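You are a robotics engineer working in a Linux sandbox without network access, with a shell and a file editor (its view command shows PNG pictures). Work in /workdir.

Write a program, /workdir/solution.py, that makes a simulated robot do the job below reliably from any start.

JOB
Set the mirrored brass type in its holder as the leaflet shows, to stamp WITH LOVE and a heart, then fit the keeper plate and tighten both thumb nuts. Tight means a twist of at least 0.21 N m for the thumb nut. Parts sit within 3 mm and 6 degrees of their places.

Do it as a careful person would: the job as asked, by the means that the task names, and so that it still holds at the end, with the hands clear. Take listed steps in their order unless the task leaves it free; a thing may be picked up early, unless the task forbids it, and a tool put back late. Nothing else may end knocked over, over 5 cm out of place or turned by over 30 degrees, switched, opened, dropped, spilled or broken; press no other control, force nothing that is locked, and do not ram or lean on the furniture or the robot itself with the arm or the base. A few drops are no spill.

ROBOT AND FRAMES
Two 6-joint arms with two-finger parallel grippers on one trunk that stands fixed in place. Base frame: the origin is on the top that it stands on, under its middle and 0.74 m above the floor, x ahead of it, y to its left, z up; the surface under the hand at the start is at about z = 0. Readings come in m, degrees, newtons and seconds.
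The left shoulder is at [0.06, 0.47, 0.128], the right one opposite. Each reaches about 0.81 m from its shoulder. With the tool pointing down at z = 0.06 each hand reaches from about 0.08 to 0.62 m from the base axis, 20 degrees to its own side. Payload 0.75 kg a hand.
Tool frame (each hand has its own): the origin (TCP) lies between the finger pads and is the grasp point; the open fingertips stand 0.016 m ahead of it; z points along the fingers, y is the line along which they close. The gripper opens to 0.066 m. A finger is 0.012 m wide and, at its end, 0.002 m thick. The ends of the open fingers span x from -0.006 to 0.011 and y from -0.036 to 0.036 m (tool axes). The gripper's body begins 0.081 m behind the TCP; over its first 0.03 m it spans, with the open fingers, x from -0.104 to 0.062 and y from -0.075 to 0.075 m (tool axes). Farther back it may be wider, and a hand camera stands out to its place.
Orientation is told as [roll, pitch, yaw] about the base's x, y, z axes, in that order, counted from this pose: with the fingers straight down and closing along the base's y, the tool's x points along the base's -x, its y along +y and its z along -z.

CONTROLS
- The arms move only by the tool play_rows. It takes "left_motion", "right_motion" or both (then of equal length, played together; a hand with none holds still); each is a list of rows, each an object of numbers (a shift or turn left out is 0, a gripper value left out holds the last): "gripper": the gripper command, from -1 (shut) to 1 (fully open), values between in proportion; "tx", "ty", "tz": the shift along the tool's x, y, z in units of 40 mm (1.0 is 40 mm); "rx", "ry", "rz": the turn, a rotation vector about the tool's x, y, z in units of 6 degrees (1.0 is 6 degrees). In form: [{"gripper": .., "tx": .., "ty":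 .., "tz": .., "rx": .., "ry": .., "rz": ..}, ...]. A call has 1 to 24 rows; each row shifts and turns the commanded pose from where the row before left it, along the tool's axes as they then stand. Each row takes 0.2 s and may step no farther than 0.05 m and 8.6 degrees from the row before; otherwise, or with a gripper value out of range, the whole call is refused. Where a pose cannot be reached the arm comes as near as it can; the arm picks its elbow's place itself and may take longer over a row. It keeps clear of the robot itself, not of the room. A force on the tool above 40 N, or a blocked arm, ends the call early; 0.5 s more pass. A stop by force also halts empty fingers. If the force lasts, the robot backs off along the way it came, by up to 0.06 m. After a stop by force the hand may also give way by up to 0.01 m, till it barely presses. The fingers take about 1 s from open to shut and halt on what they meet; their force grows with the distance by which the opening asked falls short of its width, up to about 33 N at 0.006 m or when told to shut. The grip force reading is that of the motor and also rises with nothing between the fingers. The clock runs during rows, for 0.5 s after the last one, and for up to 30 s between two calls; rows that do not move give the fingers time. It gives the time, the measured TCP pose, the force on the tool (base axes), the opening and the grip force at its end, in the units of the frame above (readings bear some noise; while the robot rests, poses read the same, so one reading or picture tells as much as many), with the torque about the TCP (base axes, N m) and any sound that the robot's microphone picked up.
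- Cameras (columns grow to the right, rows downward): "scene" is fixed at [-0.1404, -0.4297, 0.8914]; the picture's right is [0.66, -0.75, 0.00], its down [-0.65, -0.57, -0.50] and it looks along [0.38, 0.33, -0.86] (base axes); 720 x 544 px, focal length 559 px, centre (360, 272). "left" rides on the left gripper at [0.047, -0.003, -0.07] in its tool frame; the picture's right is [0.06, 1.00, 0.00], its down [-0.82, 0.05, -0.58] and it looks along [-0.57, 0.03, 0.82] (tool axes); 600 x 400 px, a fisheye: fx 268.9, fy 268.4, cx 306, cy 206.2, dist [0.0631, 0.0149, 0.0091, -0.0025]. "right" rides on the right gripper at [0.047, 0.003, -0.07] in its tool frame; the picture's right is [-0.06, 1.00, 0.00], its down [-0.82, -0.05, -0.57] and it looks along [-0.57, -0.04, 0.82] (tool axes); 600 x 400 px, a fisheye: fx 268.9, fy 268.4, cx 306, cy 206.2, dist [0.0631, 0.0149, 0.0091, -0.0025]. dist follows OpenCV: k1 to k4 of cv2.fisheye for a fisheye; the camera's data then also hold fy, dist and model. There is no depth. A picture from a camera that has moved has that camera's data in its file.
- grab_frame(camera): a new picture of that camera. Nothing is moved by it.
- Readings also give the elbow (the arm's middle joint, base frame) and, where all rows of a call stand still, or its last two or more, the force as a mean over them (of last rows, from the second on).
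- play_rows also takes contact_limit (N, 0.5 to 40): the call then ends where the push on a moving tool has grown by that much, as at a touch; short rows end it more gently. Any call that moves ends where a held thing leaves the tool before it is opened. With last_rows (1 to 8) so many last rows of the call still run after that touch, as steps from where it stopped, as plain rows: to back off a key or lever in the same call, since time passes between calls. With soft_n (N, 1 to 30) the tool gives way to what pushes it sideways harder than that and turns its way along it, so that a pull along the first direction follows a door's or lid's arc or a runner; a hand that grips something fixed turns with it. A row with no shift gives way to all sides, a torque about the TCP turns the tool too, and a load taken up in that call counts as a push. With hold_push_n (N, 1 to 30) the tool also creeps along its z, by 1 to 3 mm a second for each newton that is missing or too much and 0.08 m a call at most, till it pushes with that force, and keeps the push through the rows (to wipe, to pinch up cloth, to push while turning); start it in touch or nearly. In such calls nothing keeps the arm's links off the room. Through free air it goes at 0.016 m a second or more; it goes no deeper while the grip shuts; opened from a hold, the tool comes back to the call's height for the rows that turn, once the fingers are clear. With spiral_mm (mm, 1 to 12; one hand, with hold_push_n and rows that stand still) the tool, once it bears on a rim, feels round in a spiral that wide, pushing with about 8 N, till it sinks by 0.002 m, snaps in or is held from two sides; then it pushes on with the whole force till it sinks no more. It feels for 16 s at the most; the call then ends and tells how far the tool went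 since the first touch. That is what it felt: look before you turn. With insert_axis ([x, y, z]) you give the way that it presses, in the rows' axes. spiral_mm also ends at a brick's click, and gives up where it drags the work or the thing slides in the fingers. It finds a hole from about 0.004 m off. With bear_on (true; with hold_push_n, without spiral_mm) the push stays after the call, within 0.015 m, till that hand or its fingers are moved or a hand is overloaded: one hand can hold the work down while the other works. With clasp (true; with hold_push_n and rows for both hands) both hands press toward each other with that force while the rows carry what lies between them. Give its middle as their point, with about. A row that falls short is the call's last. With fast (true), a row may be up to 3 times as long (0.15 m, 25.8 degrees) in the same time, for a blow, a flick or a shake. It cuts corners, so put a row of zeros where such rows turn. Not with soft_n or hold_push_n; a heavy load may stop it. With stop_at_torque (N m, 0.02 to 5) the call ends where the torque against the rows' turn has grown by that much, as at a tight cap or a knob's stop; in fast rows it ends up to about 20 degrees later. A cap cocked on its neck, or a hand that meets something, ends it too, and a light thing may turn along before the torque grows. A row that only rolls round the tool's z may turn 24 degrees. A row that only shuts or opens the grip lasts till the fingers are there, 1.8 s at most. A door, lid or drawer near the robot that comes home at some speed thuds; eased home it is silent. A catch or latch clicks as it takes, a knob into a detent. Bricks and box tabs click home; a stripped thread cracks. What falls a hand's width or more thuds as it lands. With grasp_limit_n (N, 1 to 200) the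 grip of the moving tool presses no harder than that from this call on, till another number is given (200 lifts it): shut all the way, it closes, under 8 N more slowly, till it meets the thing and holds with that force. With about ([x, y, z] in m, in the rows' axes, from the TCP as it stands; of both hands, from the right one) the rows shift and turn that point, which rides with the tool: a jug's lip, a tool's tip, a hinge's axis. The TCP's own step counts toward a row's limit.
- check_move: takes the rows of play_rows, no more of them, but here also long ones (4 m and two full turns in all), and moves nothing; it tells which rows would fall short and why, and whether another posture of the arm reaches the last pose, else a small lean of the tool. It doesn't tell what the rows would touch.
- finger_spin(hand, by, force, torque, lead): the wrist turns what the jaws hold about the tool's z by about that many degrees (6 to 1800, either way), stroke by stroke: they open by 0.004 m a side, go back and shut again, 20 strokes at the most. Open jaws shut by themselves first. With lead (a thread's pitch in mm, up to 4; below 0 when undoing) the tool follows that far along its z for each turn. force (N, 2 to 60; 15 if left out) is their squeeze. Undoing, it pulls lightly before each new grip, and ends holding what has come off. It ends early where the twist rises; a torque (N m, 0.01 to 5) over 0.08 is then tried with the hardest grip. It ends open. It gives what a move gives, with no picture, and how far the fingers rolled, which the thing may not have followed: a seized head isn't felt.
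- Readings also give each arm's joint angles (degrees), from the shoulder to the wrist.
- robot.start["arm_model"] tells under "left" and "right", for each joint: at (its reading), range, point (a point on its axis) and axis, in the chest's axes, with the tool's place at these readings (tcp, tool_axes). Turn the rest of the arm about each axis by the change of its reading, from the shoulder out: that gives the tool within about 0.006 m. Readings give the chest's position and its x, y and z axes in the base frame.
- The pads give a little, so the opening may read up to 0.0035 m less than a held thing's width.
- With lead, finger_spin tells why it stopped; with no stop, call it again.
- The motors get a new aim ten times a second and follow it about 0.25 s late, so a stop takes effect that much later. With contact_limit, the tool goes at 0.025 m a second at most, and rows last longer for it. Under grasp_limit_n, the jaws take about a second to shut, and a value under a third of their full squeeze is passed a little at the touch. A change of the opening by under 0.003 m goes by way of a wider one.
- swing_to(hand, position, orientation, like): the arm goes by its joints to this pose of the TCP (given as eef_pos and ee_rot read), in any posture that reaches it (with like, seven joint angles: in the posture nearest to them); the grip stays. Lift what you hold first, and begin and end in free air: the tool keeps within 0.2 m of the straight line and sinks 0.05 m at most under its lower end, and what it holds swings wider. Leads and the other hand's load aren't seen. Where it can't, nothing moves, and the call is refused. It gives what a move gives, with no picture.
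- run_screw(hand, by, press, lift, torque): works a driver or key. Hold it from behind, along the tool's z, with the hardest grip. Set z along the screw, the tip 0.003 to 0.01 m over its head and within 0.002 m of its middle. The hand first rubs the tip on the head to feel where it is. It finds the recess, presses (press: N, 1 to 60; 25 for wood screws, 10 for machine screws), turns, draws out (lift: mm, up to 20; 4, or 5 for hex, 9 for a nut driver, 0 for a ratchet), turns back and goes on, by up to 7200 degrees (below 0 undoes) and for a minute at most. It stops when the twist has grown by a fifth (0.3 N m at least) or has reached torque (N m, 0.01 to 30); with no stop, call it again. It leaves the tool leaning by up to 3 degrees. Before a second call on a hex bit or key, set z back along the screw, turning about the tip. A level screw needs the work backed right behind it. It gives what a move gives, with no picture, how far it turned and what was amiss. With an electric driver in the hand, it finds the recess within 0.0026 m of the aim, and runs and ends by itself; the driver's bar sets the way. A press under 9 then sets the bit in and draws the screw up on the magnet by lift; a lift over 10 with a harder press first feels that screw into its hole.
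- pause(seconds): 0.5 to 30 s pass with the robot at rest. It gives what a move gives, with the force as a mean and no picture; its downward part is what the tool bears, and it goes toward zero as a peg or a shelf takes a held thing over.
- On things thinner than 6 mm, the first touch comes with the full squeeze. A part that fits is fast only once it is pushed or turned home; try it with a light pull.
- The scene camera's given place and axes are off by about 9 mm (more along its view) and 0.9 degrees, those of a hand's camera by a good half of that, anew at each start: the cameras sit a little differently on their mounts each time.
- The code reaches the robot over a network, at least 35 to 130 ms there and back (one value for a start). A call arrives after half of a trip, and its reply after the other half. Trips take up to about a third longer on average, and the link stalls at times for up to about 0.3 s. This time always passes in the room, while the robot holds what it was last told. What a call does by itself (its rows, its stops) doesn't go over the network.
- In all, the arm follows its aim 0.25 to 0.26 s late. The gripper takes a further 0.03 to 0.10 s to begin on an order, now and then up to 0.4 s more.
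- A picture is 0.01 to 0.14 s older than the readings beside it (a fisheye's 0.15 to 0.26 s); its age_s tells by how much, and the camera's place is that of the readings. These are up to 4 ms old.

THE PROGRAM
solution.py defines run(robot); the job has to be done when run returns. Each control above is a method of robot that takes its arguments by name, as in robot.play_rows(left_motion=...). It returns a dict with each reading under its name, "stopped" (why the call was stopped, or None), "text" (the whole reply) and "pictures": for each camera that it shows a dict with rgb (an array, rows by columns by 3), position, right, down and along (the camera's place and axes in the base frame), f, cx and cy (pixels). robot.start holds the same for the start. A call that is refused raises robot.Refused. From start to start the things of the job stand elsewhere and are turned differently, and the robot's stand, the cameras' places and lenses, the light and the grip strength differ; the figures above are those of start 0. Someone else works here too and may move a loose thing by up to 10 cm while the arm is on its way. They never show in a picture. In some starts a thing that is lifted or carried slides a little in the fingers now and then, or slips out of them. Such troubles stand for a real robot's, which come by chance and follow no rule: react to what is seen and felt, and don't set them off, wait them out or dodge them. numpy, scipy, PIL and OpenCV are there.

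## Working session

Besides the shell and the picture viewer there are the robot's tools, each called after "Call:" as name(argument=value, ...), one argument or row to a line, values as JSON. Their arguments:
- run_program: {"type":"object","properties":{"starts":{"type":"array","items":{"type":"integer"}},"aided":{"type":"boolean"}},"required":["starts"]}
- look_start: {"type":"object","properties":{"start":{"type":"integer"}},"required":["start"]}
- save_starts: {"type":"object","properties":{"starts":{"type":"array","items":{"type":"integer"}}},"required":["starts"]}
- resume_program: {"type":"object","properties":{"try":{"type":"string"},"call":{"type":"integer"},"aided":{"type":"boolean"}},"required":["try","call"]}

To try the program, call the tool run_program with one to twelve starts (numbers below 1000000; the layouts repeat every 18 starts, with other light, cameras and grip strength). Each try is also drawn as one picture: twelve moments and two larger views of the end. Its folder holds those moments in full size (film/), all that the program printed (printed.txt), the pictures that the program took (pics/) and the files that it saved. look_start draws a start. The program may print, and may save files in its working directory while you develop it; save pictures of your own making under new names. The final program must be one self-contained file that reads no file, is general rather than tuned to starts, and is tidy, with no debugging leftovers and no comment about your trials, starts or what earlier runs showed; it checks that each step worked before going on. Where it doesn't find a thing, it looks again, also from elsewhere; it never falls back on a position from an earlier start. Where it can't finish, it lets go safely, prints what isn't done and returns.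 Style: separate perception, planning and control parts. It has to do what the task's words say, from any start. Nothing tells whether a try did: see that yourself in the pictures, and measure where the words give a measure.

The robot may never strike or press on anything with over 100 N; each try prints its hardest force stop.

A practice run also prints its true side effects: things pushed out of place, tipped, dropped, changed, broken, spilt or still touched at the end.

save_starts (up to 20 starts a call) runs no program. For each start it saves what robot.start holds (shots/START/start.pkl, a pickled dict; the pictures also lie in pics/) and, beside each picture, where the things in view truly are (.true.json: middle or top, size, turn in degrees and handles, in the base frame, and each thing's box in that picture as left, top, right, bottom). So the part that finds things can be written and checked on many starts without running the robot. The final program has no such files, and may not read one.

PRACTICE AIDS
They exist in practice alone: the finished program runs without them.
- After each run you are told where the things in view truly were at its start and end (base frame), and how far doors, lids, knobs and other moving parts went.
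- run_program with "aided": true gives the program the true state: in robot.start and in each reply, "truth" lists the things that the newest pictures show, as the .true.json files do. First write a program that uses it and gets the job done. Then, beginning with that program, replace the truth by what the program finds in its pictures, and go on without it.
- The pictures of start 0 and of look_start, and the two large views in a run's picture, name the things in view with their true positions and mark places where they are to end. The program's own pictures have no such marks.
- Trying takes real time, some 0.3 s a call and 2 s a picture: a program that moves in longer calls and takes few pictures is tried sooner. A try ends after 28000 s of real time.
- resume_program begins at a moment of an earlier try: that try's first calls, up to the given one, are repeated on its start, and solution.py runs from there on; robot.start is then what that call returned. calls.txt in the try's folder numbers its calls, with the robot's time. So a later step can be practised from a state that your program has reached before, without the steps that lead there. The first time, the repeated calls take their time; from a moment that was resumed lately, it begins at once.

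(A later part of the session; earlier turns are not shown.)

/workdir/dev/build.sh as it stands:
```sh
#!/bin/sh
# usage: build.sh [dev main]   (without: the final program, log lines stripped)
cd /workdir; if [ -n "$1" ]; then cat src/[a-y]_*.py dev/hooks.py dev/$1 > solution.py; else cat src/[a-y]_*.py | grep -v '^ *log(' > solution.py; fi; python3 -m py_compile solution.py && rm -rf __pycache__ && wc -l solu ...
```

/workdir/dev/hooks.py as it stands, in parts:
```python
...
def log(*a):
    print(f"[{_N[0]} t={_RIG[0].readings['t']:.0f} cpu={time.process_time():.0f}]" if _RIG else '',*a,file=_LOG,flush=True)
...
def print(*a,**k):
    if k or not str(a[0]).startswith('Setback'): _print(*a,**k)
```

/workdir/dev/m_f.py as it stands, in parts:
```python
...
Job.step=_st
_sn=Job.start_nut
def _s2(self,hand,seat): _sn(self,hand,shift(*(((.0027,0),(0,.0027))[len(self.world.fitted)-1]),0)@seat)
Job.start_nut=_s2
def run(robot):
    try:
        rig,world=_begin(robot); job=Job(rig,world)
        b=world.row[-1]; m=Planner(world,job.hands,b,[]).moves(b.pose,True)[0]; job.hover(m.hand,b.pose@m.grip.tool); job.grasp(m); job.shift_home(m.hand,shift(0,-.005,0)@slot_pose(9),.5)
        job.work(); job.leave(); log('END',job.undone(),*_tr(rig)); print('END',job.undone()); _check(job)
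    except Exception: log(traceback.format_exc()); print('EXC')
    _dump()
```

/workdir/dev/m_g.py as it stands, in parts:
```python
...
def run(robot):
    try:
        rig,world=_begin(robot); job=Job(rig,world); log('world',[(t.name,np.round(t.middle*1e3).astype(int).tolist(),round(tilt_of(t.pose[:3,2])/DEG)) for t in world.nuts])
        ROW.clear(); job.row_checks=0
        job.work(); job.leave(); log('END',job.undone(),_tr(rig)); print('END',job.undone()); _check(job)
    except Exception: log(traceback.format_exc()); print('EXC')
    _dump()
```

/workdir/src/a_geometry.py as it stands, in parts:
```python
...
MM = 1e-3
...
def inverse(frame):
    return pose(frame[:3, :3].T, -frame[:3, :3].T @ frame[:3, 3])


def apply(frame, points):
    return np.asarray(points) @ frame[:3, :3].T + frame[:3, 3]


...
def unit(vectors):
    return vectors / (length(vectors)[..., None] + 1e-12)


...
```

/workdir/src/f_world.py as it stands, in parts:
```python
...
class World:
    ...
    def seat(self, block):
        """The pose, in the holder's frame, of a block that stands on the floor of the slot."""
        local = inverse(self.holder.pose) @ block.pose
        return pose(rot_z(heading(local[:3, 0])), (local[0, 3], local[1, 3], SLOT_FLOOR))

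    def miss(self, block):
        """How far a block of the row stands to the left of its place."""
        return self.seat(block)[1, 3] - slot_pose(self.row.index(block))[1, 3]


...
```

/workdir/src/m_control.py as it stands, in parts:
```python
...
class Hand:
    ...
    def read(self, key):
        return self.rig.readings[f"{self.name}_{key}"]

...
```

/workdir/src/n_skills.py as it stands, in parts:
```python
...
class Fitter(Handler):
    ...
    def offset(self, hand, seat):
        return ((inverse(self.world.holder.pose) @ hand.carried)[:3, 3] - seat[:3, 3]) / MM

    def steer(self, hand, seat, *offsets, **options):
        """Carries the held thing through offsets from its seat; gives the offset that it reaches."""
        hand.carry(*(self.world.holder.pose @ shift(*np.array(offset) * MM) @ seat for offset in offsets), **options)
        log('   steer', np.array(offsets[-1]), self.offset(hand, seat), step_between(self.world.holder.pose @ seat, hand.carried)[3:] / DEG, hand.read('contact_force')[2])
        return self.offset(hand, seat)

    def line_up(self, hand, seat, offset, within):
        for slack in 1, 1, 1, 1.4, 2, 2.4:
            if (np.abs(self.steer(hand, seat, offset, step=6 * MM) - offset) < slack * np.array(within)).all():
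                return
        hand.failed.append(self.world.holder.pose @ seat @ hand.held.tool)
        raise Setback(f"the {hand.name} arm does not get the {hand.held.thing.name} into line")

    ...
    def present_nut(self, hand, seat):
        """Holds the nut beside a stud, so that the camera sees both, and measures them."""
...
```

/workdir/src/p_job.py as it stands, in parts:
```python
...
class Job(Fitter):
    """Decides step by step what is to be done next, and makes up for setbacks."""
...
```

View /workdir/runs/038_start129/film.png

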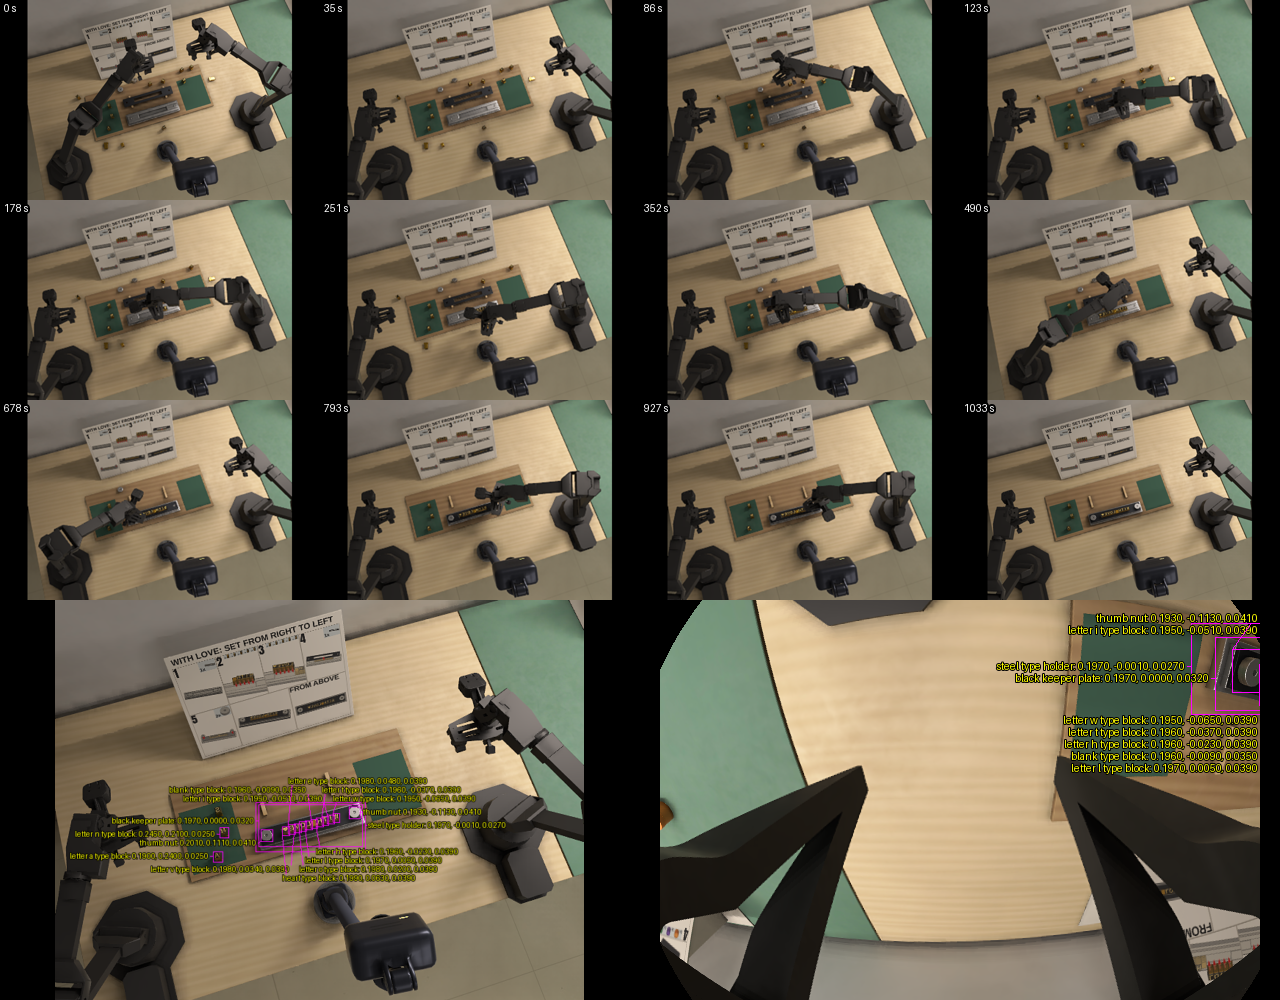

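```bash
cd /workdir; cat > /tmp/s1.py <<'EOF'
import re,glob,numpy as np,collections
np.set_printoptions(precision=2,suppress=True,linewidth=200)
v=lambda s:np.array([float(x) for x in s.split()])
A=[];miss=[]
for f in sorted(glob.glob('/workdir/runs/03[2-8]_start*/log.txt')):
    L=open(f).read().split('\n'); prev=None; hand=None; k=0
    for l in L:
        if ' pick nut ' in l: hand=l.split('pick nut ')[1].split()[0]
        if ' sits ' in l: miss.append(int(l.split()[-1])); k=0
        if '  steer ' in l:
            b=re.findall(r'\[([^\]]*)\]',l)[1:]; aim,got=v(b[0]),v(b[1])
            if abs(aim[2]+5.5)<.01: A.append((f.split('/')[3],hand,k,aim,prev,got,float(l.split()[-1]))); k+=1
            prev=got
print(sorted(collections.Counter(miss).items()))
for hand in 'left','right':
    for ok in True,False:
        S=[a for a in A if a[1]==hand and (a[5][2]<-2.5)==ok and '129' not in a[0]]
        if S: print(hand,ok,len(S),'start',np.mean([a[4][:2] for a in S],0),np.std([a[4][:2] for a in S],0),'end',np.mean([a[5] for a in S],0),np.std([a[5] for a in S],0),'drift',np.mean([(a[5]-a[4])[:2] for a in S],0),np.std([(a[5]-a[4])[:2] for a in S],0))
for a in A:
    if a[5][2]>=-2.5 and '129' not in a[0]: print(*a)
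EOF
python /tmp/s1.py | head -70
```

```text
[(0, 67), (1, 16), (2, 4), (3, 1), (4, 2), (13, 1)]
left True 42 start [-0.05 -0.  ] [0.47 0.41] end [ 0.14 -0.21 -4.4 ] [0.4  0.36 0.7 ] drift [ 0.19 -0.21] [0.56 0.49]
left False 12 start [ 0.16 -0.03] [0.41 0.46] end [ 0.73 -1.22 -1.19] [0.79 0.91 0.63] drift [ 0.56 -1.18] [0.78 0.78]
right True 46 start [0.01 0.03] [0.38 0.38] end [-0.01  0.13 -3.96] [0.31 0.42 0.57] drift [-0.02  0.1 ] [0.48 0.55]
right False 15 start [ 0.36 -0.11] [0.45 0.47] end [ 0.72  0.83 -0.05] [0.54 0.64 0.85] drift [0.36 0.94] [0.5  0.93]
032_start78 right 0 [ 0.   0.  -5.5] [0.36 0.33 3.85] [1.13 0.6  0.27] 13.5
032_start80 right 0 [ 0.   0.  -5.5] [ 0.36 -0.64  3.21] [ 0.27  0.9  -0.1 ] 9.7
032_start80 left 0 [ 0.   0.  -5.5] [ 0.5  -0.99  3.66] [ 0.24 -2.22 -1.05] 11.4
032_start87 left 0 [ 0.   0.  -5.5] [-0.22  0.64  2.97] [ 0.09  0.2  -2.11] 0.4
032_start87 left 1 [-0.   0.  -5.5] [-0.68  0.24  5.28] [-0.   -0.18 -0.51] 6.6
032_start87 left 2 [ 0.  -0.  -5.5] [0.52 0.21 2.77] [ 1.84 -1.09 -0.19] 8.4
034_start107 right 0 [ 0.   0.  -5.5] [ 0.45 -0.77  4.29] [ 0.79  0.31 -2.5 ] 0.6
034_start107 right 0 [-0.   0.  -5.5] [ 0.09 -0.72  3.5 ] [-0.28  1.68  0.46] 5.9
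034_start90 left 0 [ 0.   0.  -5.5] [0.49 0.14 4.91] [ 0.89 -0.27 -2.28] 3.1
034_start98 right 0 [ 0.   0.  -5.5] [ 0.63 -0.22  2.93] [ 1.64 -0.   -0.45] 8.7
035_start102 left 0 [ 0.   0.  -5.5] [0.24 0.23 4.25] [ 0.73 -1.15 -0.72] 7.6
035_start102 left 0 [ 1.2  0.  -5.5] [ 0.58 -0.64  5.21] [ 2.05 -0.4  -0.7 ] 6.5
035_start108 left 0 [ 0.   0.  -5.5] [-0.11  0.42  3.87] [ 0.88 -1.69 -0.91] 5.8
035_start122 right 0 [ 0.   0.  -5.5] [-0.62  0.37  3.3 ] [-0.23  0.58 -1.41] 1.4
035_start122 right 0 [ 0.  -0.  -5.5] [0.98 0.55 5.65] [0.78 1.23 0.01] 10.2
035_start122 right 1 [ 1.2  0.  -5.5] [0.54 0.03 3.53] [ 1.1   0.89 -0.  ] 5.9
035_start125 left 0 [ 0.   0.  -5.5] [ 0.43 -0.56  4.41] [-0.98 -3.04 -2.03] 10.9
038_start126 right 0 [ 0.   0.  -5.5] [-0.18 -0.34  4.3 ] [0.99 1.96 0.22] 14.9
038_start131 right 0 [ 0.   0.  -5.5] [1.32 0.36 3.22] [ 1.03 -0.61  0.77] 12.3
038_start132 right 0 [ 0.   0.  -5.5] [ 0.67 -0.49  3.77] [1.32 1.24 0.67] 13.7
038_start132 left 0 [ 0.   0.  -5.5] [ 0.36 -0.19  3.76] [ 0.81 -1.17 -1.33] 7.1
038_start133 left 0 [ 0.   0.  -5.5] [ 0.36 -0.02  4.86] [ 1.1  -1.91 -1.14] 7.6
038_start136 right 0 [ 0.   0.  -5.5] [ 0.16 -0.8   3.55] [0.56 1.57 0.22] 8.2
038_start136 right 1 [-0.   0.  -5.5] [ 0.42 -0.11  4.25] [ 0.02  0.55 -0.29] 9.8
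038_start137 left 0 [ 0.   0.  -5.5] [-0.49  0.12  4.28] [ 1.08 -1.68 -1.3 ] 8.9
038_start137 right 0 [ 0.   0.  -5.5] [-0.03  0.37  2.91] [0.86 0.88 0.62] 11.7
038_start137 right 1 [-0.   0.  -5.5] [0.26 0.41 2.06] [0.85 0.72 0.77] 11.7
```

```bash
cd /workdir; cat dev/m_g.py; grep -n "shoulder" src/*.py | cut -c1-160
```

```text
# stress test without the row: nuts are dropped on purpose
def _tr(rig):
    r=rig.robot.grab_frame(camera='scene'); _N[0]+=1
    tr=r.get('truth') or []; tr=tr['things'] if isinstance(tr,dict) else tr
    _DATA.setdefault('truth',{})[_N[0]]=tr
    return ' '.join(f"{_short(t['name'])[-6:][0].upper()}{np.round(np.array(t['centre'])*1e3).astype(int).tolist()}{t['yaw']:.0f}/{t['tilt']}".replace(', ',',') for t in tr if 'nut' in t['name'] or 'holder' in t['name'] or 'keeper' in t['name'])
_S=int(os.getcwd().split('start')[-1].split('_')[0]); _R=np.random.default_rng(_S); _TODO=[(_S//18+_S)%4,(_S//18+_S+1+_S//4%3)%4]
_step2=Job.step
def _st2(self):
    log('TRUTH',_tr(self.rig)); _step2(self)
Job.step=_st2
def _keeper(self,hand,seat):
    world=self.world
    self.bring(hand, world.holder.pose @ shift(55 * MM, 0, 0) @ seat); self.line_up(hand,seat,(0,0,24),(1,1,2))
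    spot=self.thread_on(hand,seat,[(0,0),(1,0),(-1,0),(0,1.5),(0,-1.5),(2,0),(-2,0),(0,3),(0,-3)],19,11)
    if spot and any(self.steer(hand, seat, (*spot, 1), step=3 * MM, touch=True)[2] < height for height in (4, 7)):
        world.fitted.append(world.keeper); return self.let_go(hand, world.holder.pose @ seat)
    raise Setback('keeper')
Job.fit_keeper=_keeper
def _drop(self,hand):
    hand.grip(.05); hand.rig.call('pause',seconds=1); hand.grip(0); hand.rise(); log('DROPPED',_tr(self.rig)); self.check_hold(hand)
_fn=Job.fetch_nut
def _f2(self,nut):
    w=self.world
    if not(_TODO and nut.standing and len(_TODO)+len(w.tight)==2): return _fn(self,nut)
    kind=_TODO.pop(0); log('SCENARIO',kind); pl=Planner(w,self.hands,nut,[w.holder.pose]); moves=[m for m in pl.moves(nut.pose,False) if m.ease>.8]
    if kind<2:
        side = -w.seat(w.fitted[1])[1, 3] if w.fitted[1:] else w.seat(nut)[1, 3]; y=math.copysign(STUD_OFFSET,side); a=_R.uniform(0,6.3)
        at=shift(_R.uniform(-.015,.015),y*_R.uniform(.3,.9),.07) if kind==0 else shift(.008*math.cos(a),y+.008*math.sin(a),STUD_TOP+.003)
        T=[w.holder.pose@t for t in turned(at,range(0,360,30))]; moves=[m for m in moves if m.grip.square]
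    else:
        T=[shift(*r[:2,3],r[2,3]+.035)@nut_rest((85,135)[kind-2]*DEG,heading(r[:3,0]))@pose(rot_z(s*DEG)) for r in pl.rests()[0][:60] for s in range(0,360,30)]; moves=[m for m in moves if tilt_of(-m.grip.tool[:3,2])>35*DEG][:6]
    for m in moves:
        for t in T:
            if (t@m.grip.tool)[2,2]<(-.05 if kind==3 else -.5) and pl.room.access(m.hand.eye,t@m.grip.tool,finger_skin(.05),m.grip.load)>.5:
                self.approach(m); self.pick(m); self.hover(m.hand,t@m.hand.held.tool); m.hand.carry(t); return _drop(self,m.hand)
    log('NO SCENARIO'); return _fn(self,nut)
Job.fetch_nut=_f2
def run(robot):
    try:
        rig,world=_begin(robot); job=Job(rig,world); log('world',[(t.name,np.round(t.middle*1e3).astype(int).tolist(),round(tilt_of(t.pose[:3,2])/DEG)) for t in world.nuts])
        ROW.clear(); job.row_checks=0
        job.work(); job.leave(); log('END',job.undone(),_tr(rig)); print('END',job.undone()); _check(job)
    except Exception: log(traceback.format_exc()); print('EXC')
    _dump()
src/a_geometry.py:130:    """The six-joint arm as its motors see it: waist, shoulder, elbow and a spherical wrist."""
src/a_geometry.py:136:        self.shoulder = points[1]
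src/a_geometry.py:146:        elbow = self.shoulder + self.links[0] * (waist @ rot_y(joints[1]))[:, 2]
src/a_geometry.py:150:        points = np.array([self.shoulder, self.shoulder, elbow, wrist, wrist, wrist])
src/a_geometry.py:165:        offset = tool[:3, 3] - hand * tool[:3, 2] - self.shoulder
src/c_vision.py:201:        self.foot = pose(None, linkage.shoulder)
src/g_plan.py:55:            shoulder, elbow, wrist = apply(eye.base, eye.linkage.chain(joints + eye.offsets)[1][1:4])
src/g_plan.py:57:            palm, upper_arm = apply(tool, PALM[:, :3]), shoulder + share * (elbow - shoulder)
src/m_control.py:109:        """Middle and half width of each joint's dead band; the shoulder's grows with the reach."""
src/p_job.py:17:            world = World(poses, leaflet, [apply(eye.base, eye.linkage.shoulder) for eye in eyes])
```

```bash
cd /workdir; python - <<'EOF'
s=open('/workdir/dev/m_g.py').read()
a=s.index('def _drop'); b=s.index('def run(robot)')
s=s[:a]+'''_sn=Job.start_nut
def _n2(self,hand,seat):
    w=self.world
    for k in range(20):
        var=(k+_S)%4
        self.present_nut(hand,seat)
        inw=unit((apply(inverse(w.holder.pose),hand.linkage.shoulder)-seat[:3,3])[:2])
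        a,b,c=[(0,0,0),(.6,.6,.6),(.3,.3,1.6),(.6,1,1.5)][var]
        self.line_up(hand,seat,(*a*inw,4),(.7,.7,2)); st=self.offset(hand,seat)
        r=self.steer(hand,seat,*([(*b*inw,0)] if var==2 else []),(*c*inw,-5.5),step=3*MM,touch=True); r2=r
        if r[2]>-2.5: r2=self.steer(hand,seat,(*(c*inw-r[:2]),-5.5),step=3*MM,touch=True)
        log('TRIAL',json.dumps([hand.name,var,inw.tolist(),st.tolist(),r.tolist(),r2.tolist()]))
    _sn(self,hand,seat)
Job.start_nut=_n2
Job.tighten=lambda self,nut:self.world.tight.append(nut)
'''+s[b:]
open('/workdir/dev/m_l.py','w').write(s.replace('nuts are dropped on purpose','ways to lower a nut onto its stud'))
EOF
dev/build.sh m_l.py
```

```text
2963 solution.py
```

Call:
run_program(
  starts=[126,127,129,132,133,136,137,87],
  aided=true,
)

```text
start 126: the program ran to its end; ended at 890 s after 622 calls; force stops 0; side effects: none; picture: runs/039_start126/film.png
truly, at the start (base frame, m): steel type holder middle [0.237, -0.061, 0.027], turned -104.0 degrees; letter w type block middle [0.203, 0.108, 0.025], turned 180.0 degrees; letter i type block middle [0.437, -0.322, 0.025], turned -43.0 degrees; letter t type block middle [0.157, -0.349, 0.017], turned 71.0 degrees; letter h type block middle [0.152, -0.262, 0.017], turned -146.0 degrees; blank type block middle [0.34, 0.264, 0.021], turned 135.0 degrees; letter l type block middle [0.428, -0.071, 0.025], turned -99.0 degrees; letter o type block middle [0.387, 0.039, 0.025], turned 15.0 degrees; letter v type block middle [0.416, -0.291, 0.025], turned -92.0 degrees; letter e type block middle [0.236, -0.262, 0.025], turned -105.0 degrees; heart type block middle [0.19, 0.315, 0.017], turned 110.0 degrees; black keeper plate middle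 [0.34, -0.04, 0.023], turned -90.0 degrees; thumb nut middle [0.4, 0.244, 0.015], turned 180.0 degrees; thumb nut middle [0.398, -0.253, 0.015], turned -21.0 degrees; letter s type block middle [0.35, 0.16, 0.025], turned -90.0 degrees; letter n type block middle [0.295, 0.16, 0.025], turned -90.0 degrees
truly, at the end (base frame, m): steel type holder middle [0.254, -0.016, 0.027], turned -108.0 degrees; letter w type block middle [0.203, 0.107, 0.025], turned 180.0 degrees; letter i type block middle [0.437, -0.323, 0.025], turned -43.0 degrees; letter t type block middle [0.157, -0.349, 0.017], turned 71.0 degrees; letter h type block middle [0.152, -0.262, 0.017], turned -146.0 degrees; blank type block middle [0.34, 0.263, 0.021], turned 135.0 degrees; letter l type block middle [0.428, -0.072, 0.025], turned -99.0 degrees; letter o type block middle [0.387, 0.038, 0.025], turned 15.0 degrees; letter v type block middle [0.416, -0.292, 0.025], turned -92.0 degrees; letter e type block middle [0.236, -0.263, 0.025], turned -105.0 degrees; heart type block middle [0.19, 0.315, 0.017], turned 110.0 degrees; black keeper plate middle [0.256, -0.015, 0.033], turned -108.0 degrees; thumb nut middle [0.289, 0.091, 0.047], turned 116.0 degrees; thumb nut middle [0.218, -0.122, 0.046], turned -37.0 degrees; letter a type block middle [0.24, 0.189, 0.025], turned -90.0 degrees; letter n type block middle [0.295, 0.159, 0.025], turned -90.0 degrees
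END ['tighten a nut']

start 127: the program ran to its end; ended at 805 s after 600 calls; force stops 0; side effects: none; picture: runs/039_start127/film.png
truly, at the start (base frame, m): steel type holder middle [0.152, -0.018, 0.024], turned 72.0 degrees; letter w type block middle [0.166, 0.195, 0.017], turned 163.0 degrees; letter i type block middle [0.294, -0.067, 0.025], turned 29.0 degrees; letter t type block middle [0.245, -0.347, 0.017], turned 135.0 degrees; letter h type block middle [0.292, -0.001, 0.025], turned 149.0 degrees; blank type block middle [0.405, 0.094, 0.021], turned -153.0 degrees; letter l type block middle [0.32, -0.236, 0.025], turned -4.0 degrees; letter o type block middle [0.239, 0.368, 0.017], turned 124.0 degrees; letter v type block middle [0.173, -0.344, 0.017], turned -11.0 degrees; letter e type block middle [0.255, 0.003, 0.025], turned -83.0 degrees; heart type block middle [0.267, 0.314, 0.025], turned 78.0 degrees; black keeper plate middle [0.34, 0.01, 0.023], turned -90.0 degrees; thumb nut middle [0.45, 0.015, 0.009], turned 94.0 degrees; thumb nut middle [0.255, 0.098, 0.015], turned 25.0 degrees; letter s type block middle [0.35, 0.21, 0.025], turned -90.0 degrees; letter a type block middle [0.24, 0.24, 0.025], turned -90.0 degrees
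truly, at the end (base frame, m): steel type holder middle [0.139, -0.004, 0.019], turned 76.0 degrees; letter w type block middle [0.166, 0.195, 0.017], turned 163.0 degrees; letter i type block middle [0.294, -0.067, 0.025], turned 29.0 degrees; letter t type block middle [0.245, -0.347, 0.017], turned 135.0 degrees; letter h type block middle [0.292, -0.001, 0.025], turned 149.0 degrees; blank type block middle [0.405, 0.094, 0.021], turned -153.0 degrees; letter l type block middle [0.32, -0.236, 0.025], turned -4.0 degrees; letter o type block middle [0.239, 0.368, 0.017], turned 124.0 degrees; letter v type block middle [0.173, -0.344, 0.017], turned -11.0 degrees; letter e type block middle [0.255, 0.003, 0.025], turned -83.0 degrees; heart type block middle [0.267, 0.314, 0.025], turned 78.0 degrees; black keeper plate middle [0.138, -0.004, 0.025], turned -104.0 degrees; thumb nut middle [0.167, 0.104, 0.039], turned 99.0 degrees; thumb nut middle [0.112, -0.113, 0.039], turned 36.0 degrees; letter a type block middle [0.24, 0.24, 0.025], turned -90.0 degrees; letter n type block middle [0.295, 0.21, 0.025], turned -90.0 degrees
END []

start 129: the program ran to its end; ended at 435 s after 302 calls; force stops 0; side effects: none; picture: runs/039_start129/film.png
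truly, at the start (base frame, m): steel type holder middle [0.202, 0.01, 0.027], turned -90.0 degrees; letter w type block middle [0.351, -0.019, 0.025], turned 17.0 degrees; letter i type block middle [0.114, -0.021, 0.017], turned 14.0 degrees; letter t type block middle [0.377, -0.2, 0.025], turned 20.0 degrees; letter h type block middle [0.317, -0.191, 0.025], turned 115.0 degrees; blank type block middle [0.093, 0.198, 0.013], turned 97.0 degrees; letter l type block middle [0.289, -0.34, 0.007], turned 116.0 degrees; letter o type block middle [0.392, 0.351, 0.017], turned 115.0 degrees; letter v type block middle [0.377, -0.253, 0.025], turned -66.0 degrees; letter e type block middle [0.347, -0.088, 0.025], turned 140.0 degrees; heart type block middle [0.112, 0.276, 0.007], turned -155.0 degrees; black keeper plate middle [0.29, 0.01, 0.023], turned -90.0 degrees; thumb nut middle [0.397, 0.052, 0.011], turned 172.0 degrees; thumb nut middle [0.369, 0.135, 0.015], turned -73.0 degrees; type board middle [0.27, 0.01, 0.01], turned -90.0 degrees; type leaflet middle [0.554, 0.008, 0.133], turned -89.0 degrees
truly, at the end (base frame, m): steel type holder middle [0.181, -0.06, 0.027], turned -94.0 degrees; letter w type block middle [0.351, -0.019, 0.025], turned 17.0 degrees; letter i type block middle [0.114, -0.021, 0.017], turned 14.0 degrees; letter t type block middle [0.377, -0.2, 0.025], turned 20.0 degrees; letter h type block middle [0.317, -0.191, 0.025], turned 115.0 degrees; blank type block middle [0.093, 0.198, 0.013], turned 97.0 degrees; letter l type block middle [0.289, -0.34, 0.007], turned 116.0 degrees; letter o type block middle [0.392, 0.351, 0.017], turned 115.0 degrees; letter v type block middle [0.377, -0.253, 0.025], turned -66.0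 degrees; letter e type block middle [0.347, -0.088, 0.025], turned 140.0 degrees; heart type block middle [0.112, 0.276, 0.007], turned -155.0 degrees; black keeper plate middle [0.18, -0.059, 0.033], turned -95.0 degrees; thumb nut middle [0.19, 0.052, 0.047], turned 117.0 degrees; thumb nut middle [0.172, -0.171, 0.047], turned 119.0 degrees; letter a type block middle [0.19, 0.24, 0.025], turned -90.0 degrees; letter n type block middle [0.245, 0.21, 0.025], turned -90.0 degrees
END []

start 132: the program ran to its end; ended at 493 s after 371 calls; force stops 0; side effects: none; picture: runs/039_start132/film.png
truly, at the start (base frame, m): steel type holder middle [0.202, -0.04, 0.027], turned -90.0 degrees; letter w type block middle [0.22, 0.303, 0.009], turned -15.0 degrees; letter i type block middle [0.353, -0.159, 0.025], turned -133.0 degrees; letter t type block middle [0.413, -0.245, 0.007], turned 157.0 degrees; letter h type block middle [0.342, -0.266, 0.025], turned -75.0 degrees; blank type block middle [0.198, 0.296, 0.007], turned -97.0 degrees; letter l type block middle [0.002, -0.141, 0.017], turned 41.0 degrees; letter o type block middle [0.079, 0.234, 0.017], turned 75.0 degrees; letter v type block middle [0.124, -0.356, 0.007], turned -169.0 degrees; letter e type block middle [0.104, -0.086, 0.017], turned -110.0 degrees; heart type block middle [0.344, 0.25, 0.025], turned -78.0 degrees; black keeper plate middle [0.29, -0.04, 0.023], turned -90.0 degrees; thumb nut middle [0.102, 0.138, 0.007], turned -153.0 degrees; thumb nut middle [0.268, -0.413, 0.007], turned 113.0 degrees; type board middle [0.27, -0.04, 0.01], turned -90.0 degrees; letter s type block middle [0.3, 0.16, 0.025], turned -90.0 degrees
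truly, at the end (base frame, m): steel type holder middle [0.17, -0.13, 0.027], turned -96.0 degrees; letter w type block middle [0.22, 0.303, 0.009], turned -15.0 degrees; letter i type block middle [0.353, -0.159, 0.025], turned -133.0 degrees; letter t type block middle [0.413, -0.245, 0.007], turned 157.0 degrees; letter h type block middle [0.342, -0.266, 0.025], turned -75.0 degrees; blank type block middle [0.198, 0.296, 0.007], turned -97.0 degrees; letter l type block middle [0.002, -0.141, 0.017], turned 41.0 degrees; letter o type block middle [0.079, 0.234, 0.017], turned 75.0 degrees; letter v type block middle [0.124, -0.356, 0.007], turned -169.0 degrees; letter e type block middle [0.104, -0.086, 0.017], turned -110.0 degrees; heart type block middle [0.344, 0.25, 0.025], turned -78.0 degrees; black keeper plate middle [0.171, -0.129, 0.033], turned -95.0 degrees; thumb nut middle [0.181, -0.018, 0.047], turned -141.0 degrees; thumb nut middle [0.159, -0.241, 0.047], turned 155.0 degrees; letter a type block middle [0.19, 0.19, 0.025], turned -90.0 degrees; letter n type block middle [0.245, 0.16, 0.025], turned -90.0 degrees
END []

start 133: the program ran to its end; ended at 433 s after 315 calls; force stops 0; side effects: none; picture: runs/039_start133/film.png
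truly, at the start (base frame, m): steel type holder middle [0.252, 0.06, 0.027], turned -90.0 degrees; letter w type block middle [0.434, 0.112, 0.025], turned -28.0 degrees; letter i type block middle [0.08, -0.07, 0.017], turned -120.0 degrees; letter t type block middle [0.303, -0.288, 0.017], turned -97.0 degrees; letter h type block middle [0.388, -0.288, 0.009], turned 8.0 degrees; blank type block middle [0.224, 0.395, 0.013], turned -35.0 degrees; letter l type block middle [0.247, -0.28, 0.017], turned 21.0 degrees; letter o type block middle [0.288, 0.405, 0.017], turned 58.0 degrees; letter v type block middle [0.334, -0.22, 0.025], turned -70.0 degrees; letter e type block middle [0.4, -0.137, 0.025], turned 164.0 degrees; heart type block middle [0.117, 0.262, 0.017], turned -54.0 degrees; black keeper plate middle [0.34, 0.06, 0.023], turned -90.0 degrees; thumb nut middle [0.4, -0.004, 0.015], turned 124.0 degrees; thumb nut middle [0.157, -0.269, 0.007], turned 8.0 degrees; type board middle [0.32, 0.06, 0.01], turned -90.0 degrees; letter n type block middle [0.295, 0.26, 0.025], turned -90.0 degrees
truly, at the end (base frame, m): steel type holder middle [0.267, 0.024, 0.027], turned -83.0 degrees; letter w type block middle [0.434, 0.112, 0.025], turned -28.0 degrees; letter i type block middle [0.08, -0.07, 0.017], turned -120.0 degrees; letter t type block middle [0.303, -0.288, 0.017], turned -97.0 degrees; letter h type block middle [0.388, -0.288, 0.009], turned 8.0 degrees; blank type block middle [0.224, 0.395, 0.013], turned -35.0 degrees; letter l type block middle [0.247, -0.28, 0.017], turned 21.0 degrees; letter o type block middle [0.288, 0.405, 0.017], turned 58.0 degrees; letter v type block middle [0.334, -0.22, 0.025], turned -70.0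 degrees; letter e type block middle [0.4, -0.137, 0.025], turned 164.0 degrees; heart type block middle [0.117, 0.262, 0.017], turned -54.0 degrees; black keeper plate middle [0.267, 0.023, 0.033], turned -83.0 degrees; thumb nut middle [0.253, 0.135, 0.047], turned 121.0 degrees; thumb nut middle [0.28, -0.087, 0.047], turned -5.0 degrees; letter a type block middle [0.24, 0.29, 0.025], turned -90.0 degrees; letter n type block middle [0.295, 0.26, 0.025], turned -90.0 degrees
END []

start 136: the program ran to its end; ended at 525 s after 391 calls; force stops 0; side effects: none; picture: runs/039_start136/film.png
truly, at the start (base frame, m): steel type holder middle [0.152, 0.06, 0.027], turned -90.0 degrees; letter w type block middle [0.222, 0.355, 0.025], turned -54.0 degrees; letter i type block middle [0.081, 0.071, 0.017], turned -55.0 degrees; letter t type block middle [0.354, -0.212, 0.017], turned 111.0 degrees; letter h type block middle [0.063, -0.296, 0.017], turned -101.0 degrees; blank type block middle [0.104, 0.276, 0.021], turned 116.0 degrees; letter l type block middle [0.375, -0.029, 0.009], turned 105.0 degrees; letter o type block middle [0.334, 0.047, 0.025], turned -118.0 degrees; letter v type block middle [0.223, -0.249, 0.025], turned -140.0 degrees; letter e type block middle [0.141, -0.28, 0.007], turned -73.0 degrees; heart type block middle [0.381, 0.371, 0.017], turned 120.0 degrees; black keeper plate middle [0.24, 0.06, 0.023], turned -90.0 degrees; thumb nut middle [0.137, 0.345, 0.015], turned -31.0 degrees; thumb nut middle [0.178, -0.15, 0.015], turned -21.0 degrees; letter s type block middle [0.25, 0.26, 0.025], turned -90.0 degrees; letter n type block middle [0.195, 0.26, 0.025], turned -90.0 degrees
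truly, at the end (base frame, m): steel type holder middle [0.145, 0.075, 0.027], turned -90.0 degrees; letter w type block middle [0.222, 0.355, 0.025], turned -54.0 degrees; letter i type block middle [0.081, 0.071, 0.017], turned -55.0 degrees; letter t type block middle [0.354, -0.212, 0.017], turned 111.0 degrees; letter h type block middle [0.063, -0.296, 0.017], turned -101.0 degrees; blank type block middle [0.104, 0.276, 0.021], turned 116.0 degrees; letter l type block middle [0.375, -0.029, 0.009], turned 105.0 degrees; letter o type block middle [0.334, 0.047, 0.025], turned -118.0 degrees; letter v type block middle [0.223, -0.249, 0.025], turned -140.0 degrees; letter e type block middle [0.141, -0.28, 0.007], turned -73.0 degrees; heart type block middle [0.381, 0.371, 0.017], turned 120.0 degrees; black keeper plate middle [0.145, 0.074, 0.033], turned -89.0 degrees; thumb nut middle [0.144, 0.187, 0.047], turned -179.0 degrees; thumb nut middle [0.146, -0.037, 0.047], turned 20.0 degrees; letter s type block middle [0.25, 0.26, 0.025], turned -90.0 degrees; letter n type block middle [0.195, 0.26, 0.025], turned -90.0 degrees
END []

start 137: the program ran to its end; ended at 431 s after 325 calls; force stops 0; side effects: none; picture: runs/039_start137/film.png
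truly, at the start (base frame, m): steel type holder middle [0.252, 0.06, 0.027], turned -90.0 degrees; letter w type block middle [0.307, 0.358, 0.025], turned 48.0 degrees; letter i type block middle [0.158, -0.022, 0.009], turned -85.0 degrees; letter t type block middle [0.169, -0.294, 0.017], turned -22.0 degrees; letter h type block middle [0.426, -0.132, 0.025], turned 121.0 degrees; blank type block middle [0.292, 0.217, 0.021], turned 180.0 degrees; letter l type block middle [0.315, -0.258, 0.017], turned -86.0 degrees; letter o type block middle [0.412, 0.127, 0.025], turned 69.0 degrees; letter v type block middle [0.148, -0.123, 0.017], turned -137.0 degrees; letter e type block middle [0.291, -0.114, 0.025], turned -74.0 degrees; heart type block middle [0.349, 0.211, 0.025], turned 171.0 degrees; black keeper plate middle [0.34, 0.06, 0.023], turned -90.0 degrees; thumb nut middle [0.186, 0.438, 0.007], turned 67.0 degrees; thumb nut middle [0.331, -0.321, 0.007], turned 62.0 degrees; type board middle [0.32, 0.06, 0.01], turned -90.0 degrees; letter s type block middle [0.35, 0.26, 0.025], turned -90.0 degrees
truly, at the end (base frame, m): steel type holder middle [0.264, 0.012, 0.027], turned -85.0 degrees; letter w type block middle [0.307, 0.358, 0.025], turned 48.0 degrees; letter i type block middle [0.158, -0.022, 0.009], turned -85.0 degrees; letter t type block middle [0.169, -0.294, 0.017], turned -22.0 degrees; letter h type block middle [0.426, -0.132, 0.025], turned 121.0 degrees; blank type block middle [0.292, 0.217, 0.021], turned 180.0 degrees; letter l type block middle [0.315, -0.258, 0.017], turned -86.0 degrees; letter o type block middle [0.412, 0.127, 0.025], turned 69.0 degrees; letter v type block middle [0.148, -0.123, 0.017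], turned -137.0 degrees; letter e type block middle [0.297, -0.136, 0.025], turned -83.0 degrees; heart type block middle [0.349, 0.211, 0.025], turned 171.0 degrees; black keeper plate middle [0.264, 0.013, 0.033], turned -85.0 degrees; thumb nut middle [0.255, 0.123, 0.047], turned -118.0 degrees; thumb nut middle [0.274, -0.1, 0.047], turned 81.0 degrees; letter a type block middle [0.24, 0.29, 0.025], turned -90.0 degrees; letter n type block middle [0.295, 0.26, 0.025], turned -90.0 degrees
END []

start 87: the program ran to its end; ended at 784 s after 579 calls; force stops 0; side effects: none; picture: runs/039_start87/film.png
truly, at the start (base frame, m): steel type holder middle [0.162, -0.099, 0.019], turned 88.0 degrees; letter w type block middle [0.234, 0.233, 0.025], turned -115.0 degrees; letter i type block middle [0.27, -0.093, 0.025], turned -63.0 degrees; letter t type block middle [0.465, -0.175, 0.007], turned -174.0 degrees; letter h type block middle [0.347, -0.33, 0.015], turned 13.0 degrees; blank type block middle [0.47, 0.056, 0.007], turned 31.0 degrees; letter l type block middle [0.426, -0.122, 0.025], turned 134.0 degrees; letter o type block middle [0.467, -0.02, 0.007], turned 139.0 degrees; letter v type block middle [0.258, -0.134, 0.025], turned 30.0 degrees; letter e type block middle [0.396, -0.002, 0.025], turned -154.0 degrees; heart type block middle [0.334, 0.312, 0.017], turned -167.0 degrees; black keeper plate middle [0.343, -0.039, 0.023], turned -90.0 degrees; thumb nut middle [0.417, 0.197, 0.015], turned -171.0 degrees; thumb nut middle [0.255, -0.031, 0.015], turned -134.0 degrees; letter n type block middle [0.297, 0.16, 0.025], turned -89.0 degrees; letter s type block middle [0.352, 0.161, 0.025], turned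 -89.0 degrees
truly, at the end (base frame, m): steel type holder middle [0.12, -0.214, 0.019], turned 85.0 degrees; letter w type block middle [0.234, 0.233, 0.025], turned -115.0 degrees; letter i type block middle [0.27, -0.093, 0.025], turned -63.0 degrees; letter h type block middle [0.347, -0.33, 0.015], turned 12.0 degrees; blank type block middle [0.47, 0.056, 0.007], turned 31.0 degrees; letter l type block middle [0.426, -0.122, 0.025], turned 134.0 degrees; letter o type block middle [0.467, -0.02, 0.007], turned 139.0 degrees; letter v type block middle [0.258, -0.134, 0.025], turned 30.0 degrees; letter e type block middle [0.396, -0.002, 0.025], turned -154.0 degrees; heart type block middle [0.334, 0.312, 0.017], turned -167.0 degrees; black keeper plate middle [0.12, -0.214, 0.025], turned -94.0 degrees; thumb nut middle [0.129, -0.103, 0.039], turned 164.0 degrees; thumb nut middle [0.111, -0.326, 0.039], turned -143.0 degrees; letter a type block middle [0.241, 0.19, 0.025], turned -89.0 degrees; letter n type block middle [0.297, 0.16, 0.025], turned -89.0 degrees; letter s type block middle [0.352, 0.161, 0.025], turned -89.0 degrees
END []
```

```bash
cd /workdir; ls; ls runs | tail -20; diff -r src /tmp/src_backup_7 && echo same
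```

```text
dev
pics
runs
shots
solution.py
src
start0
038_start126
038_start127
038_start128
038_start129
038_start130
038_start131
038_start132
038_start133
038_start134
038_start135
038_start136
038_start137
039_start126
039_start127
039_start129
039_start132
039_start133
039_start136
039_start137
039_start87
same
```

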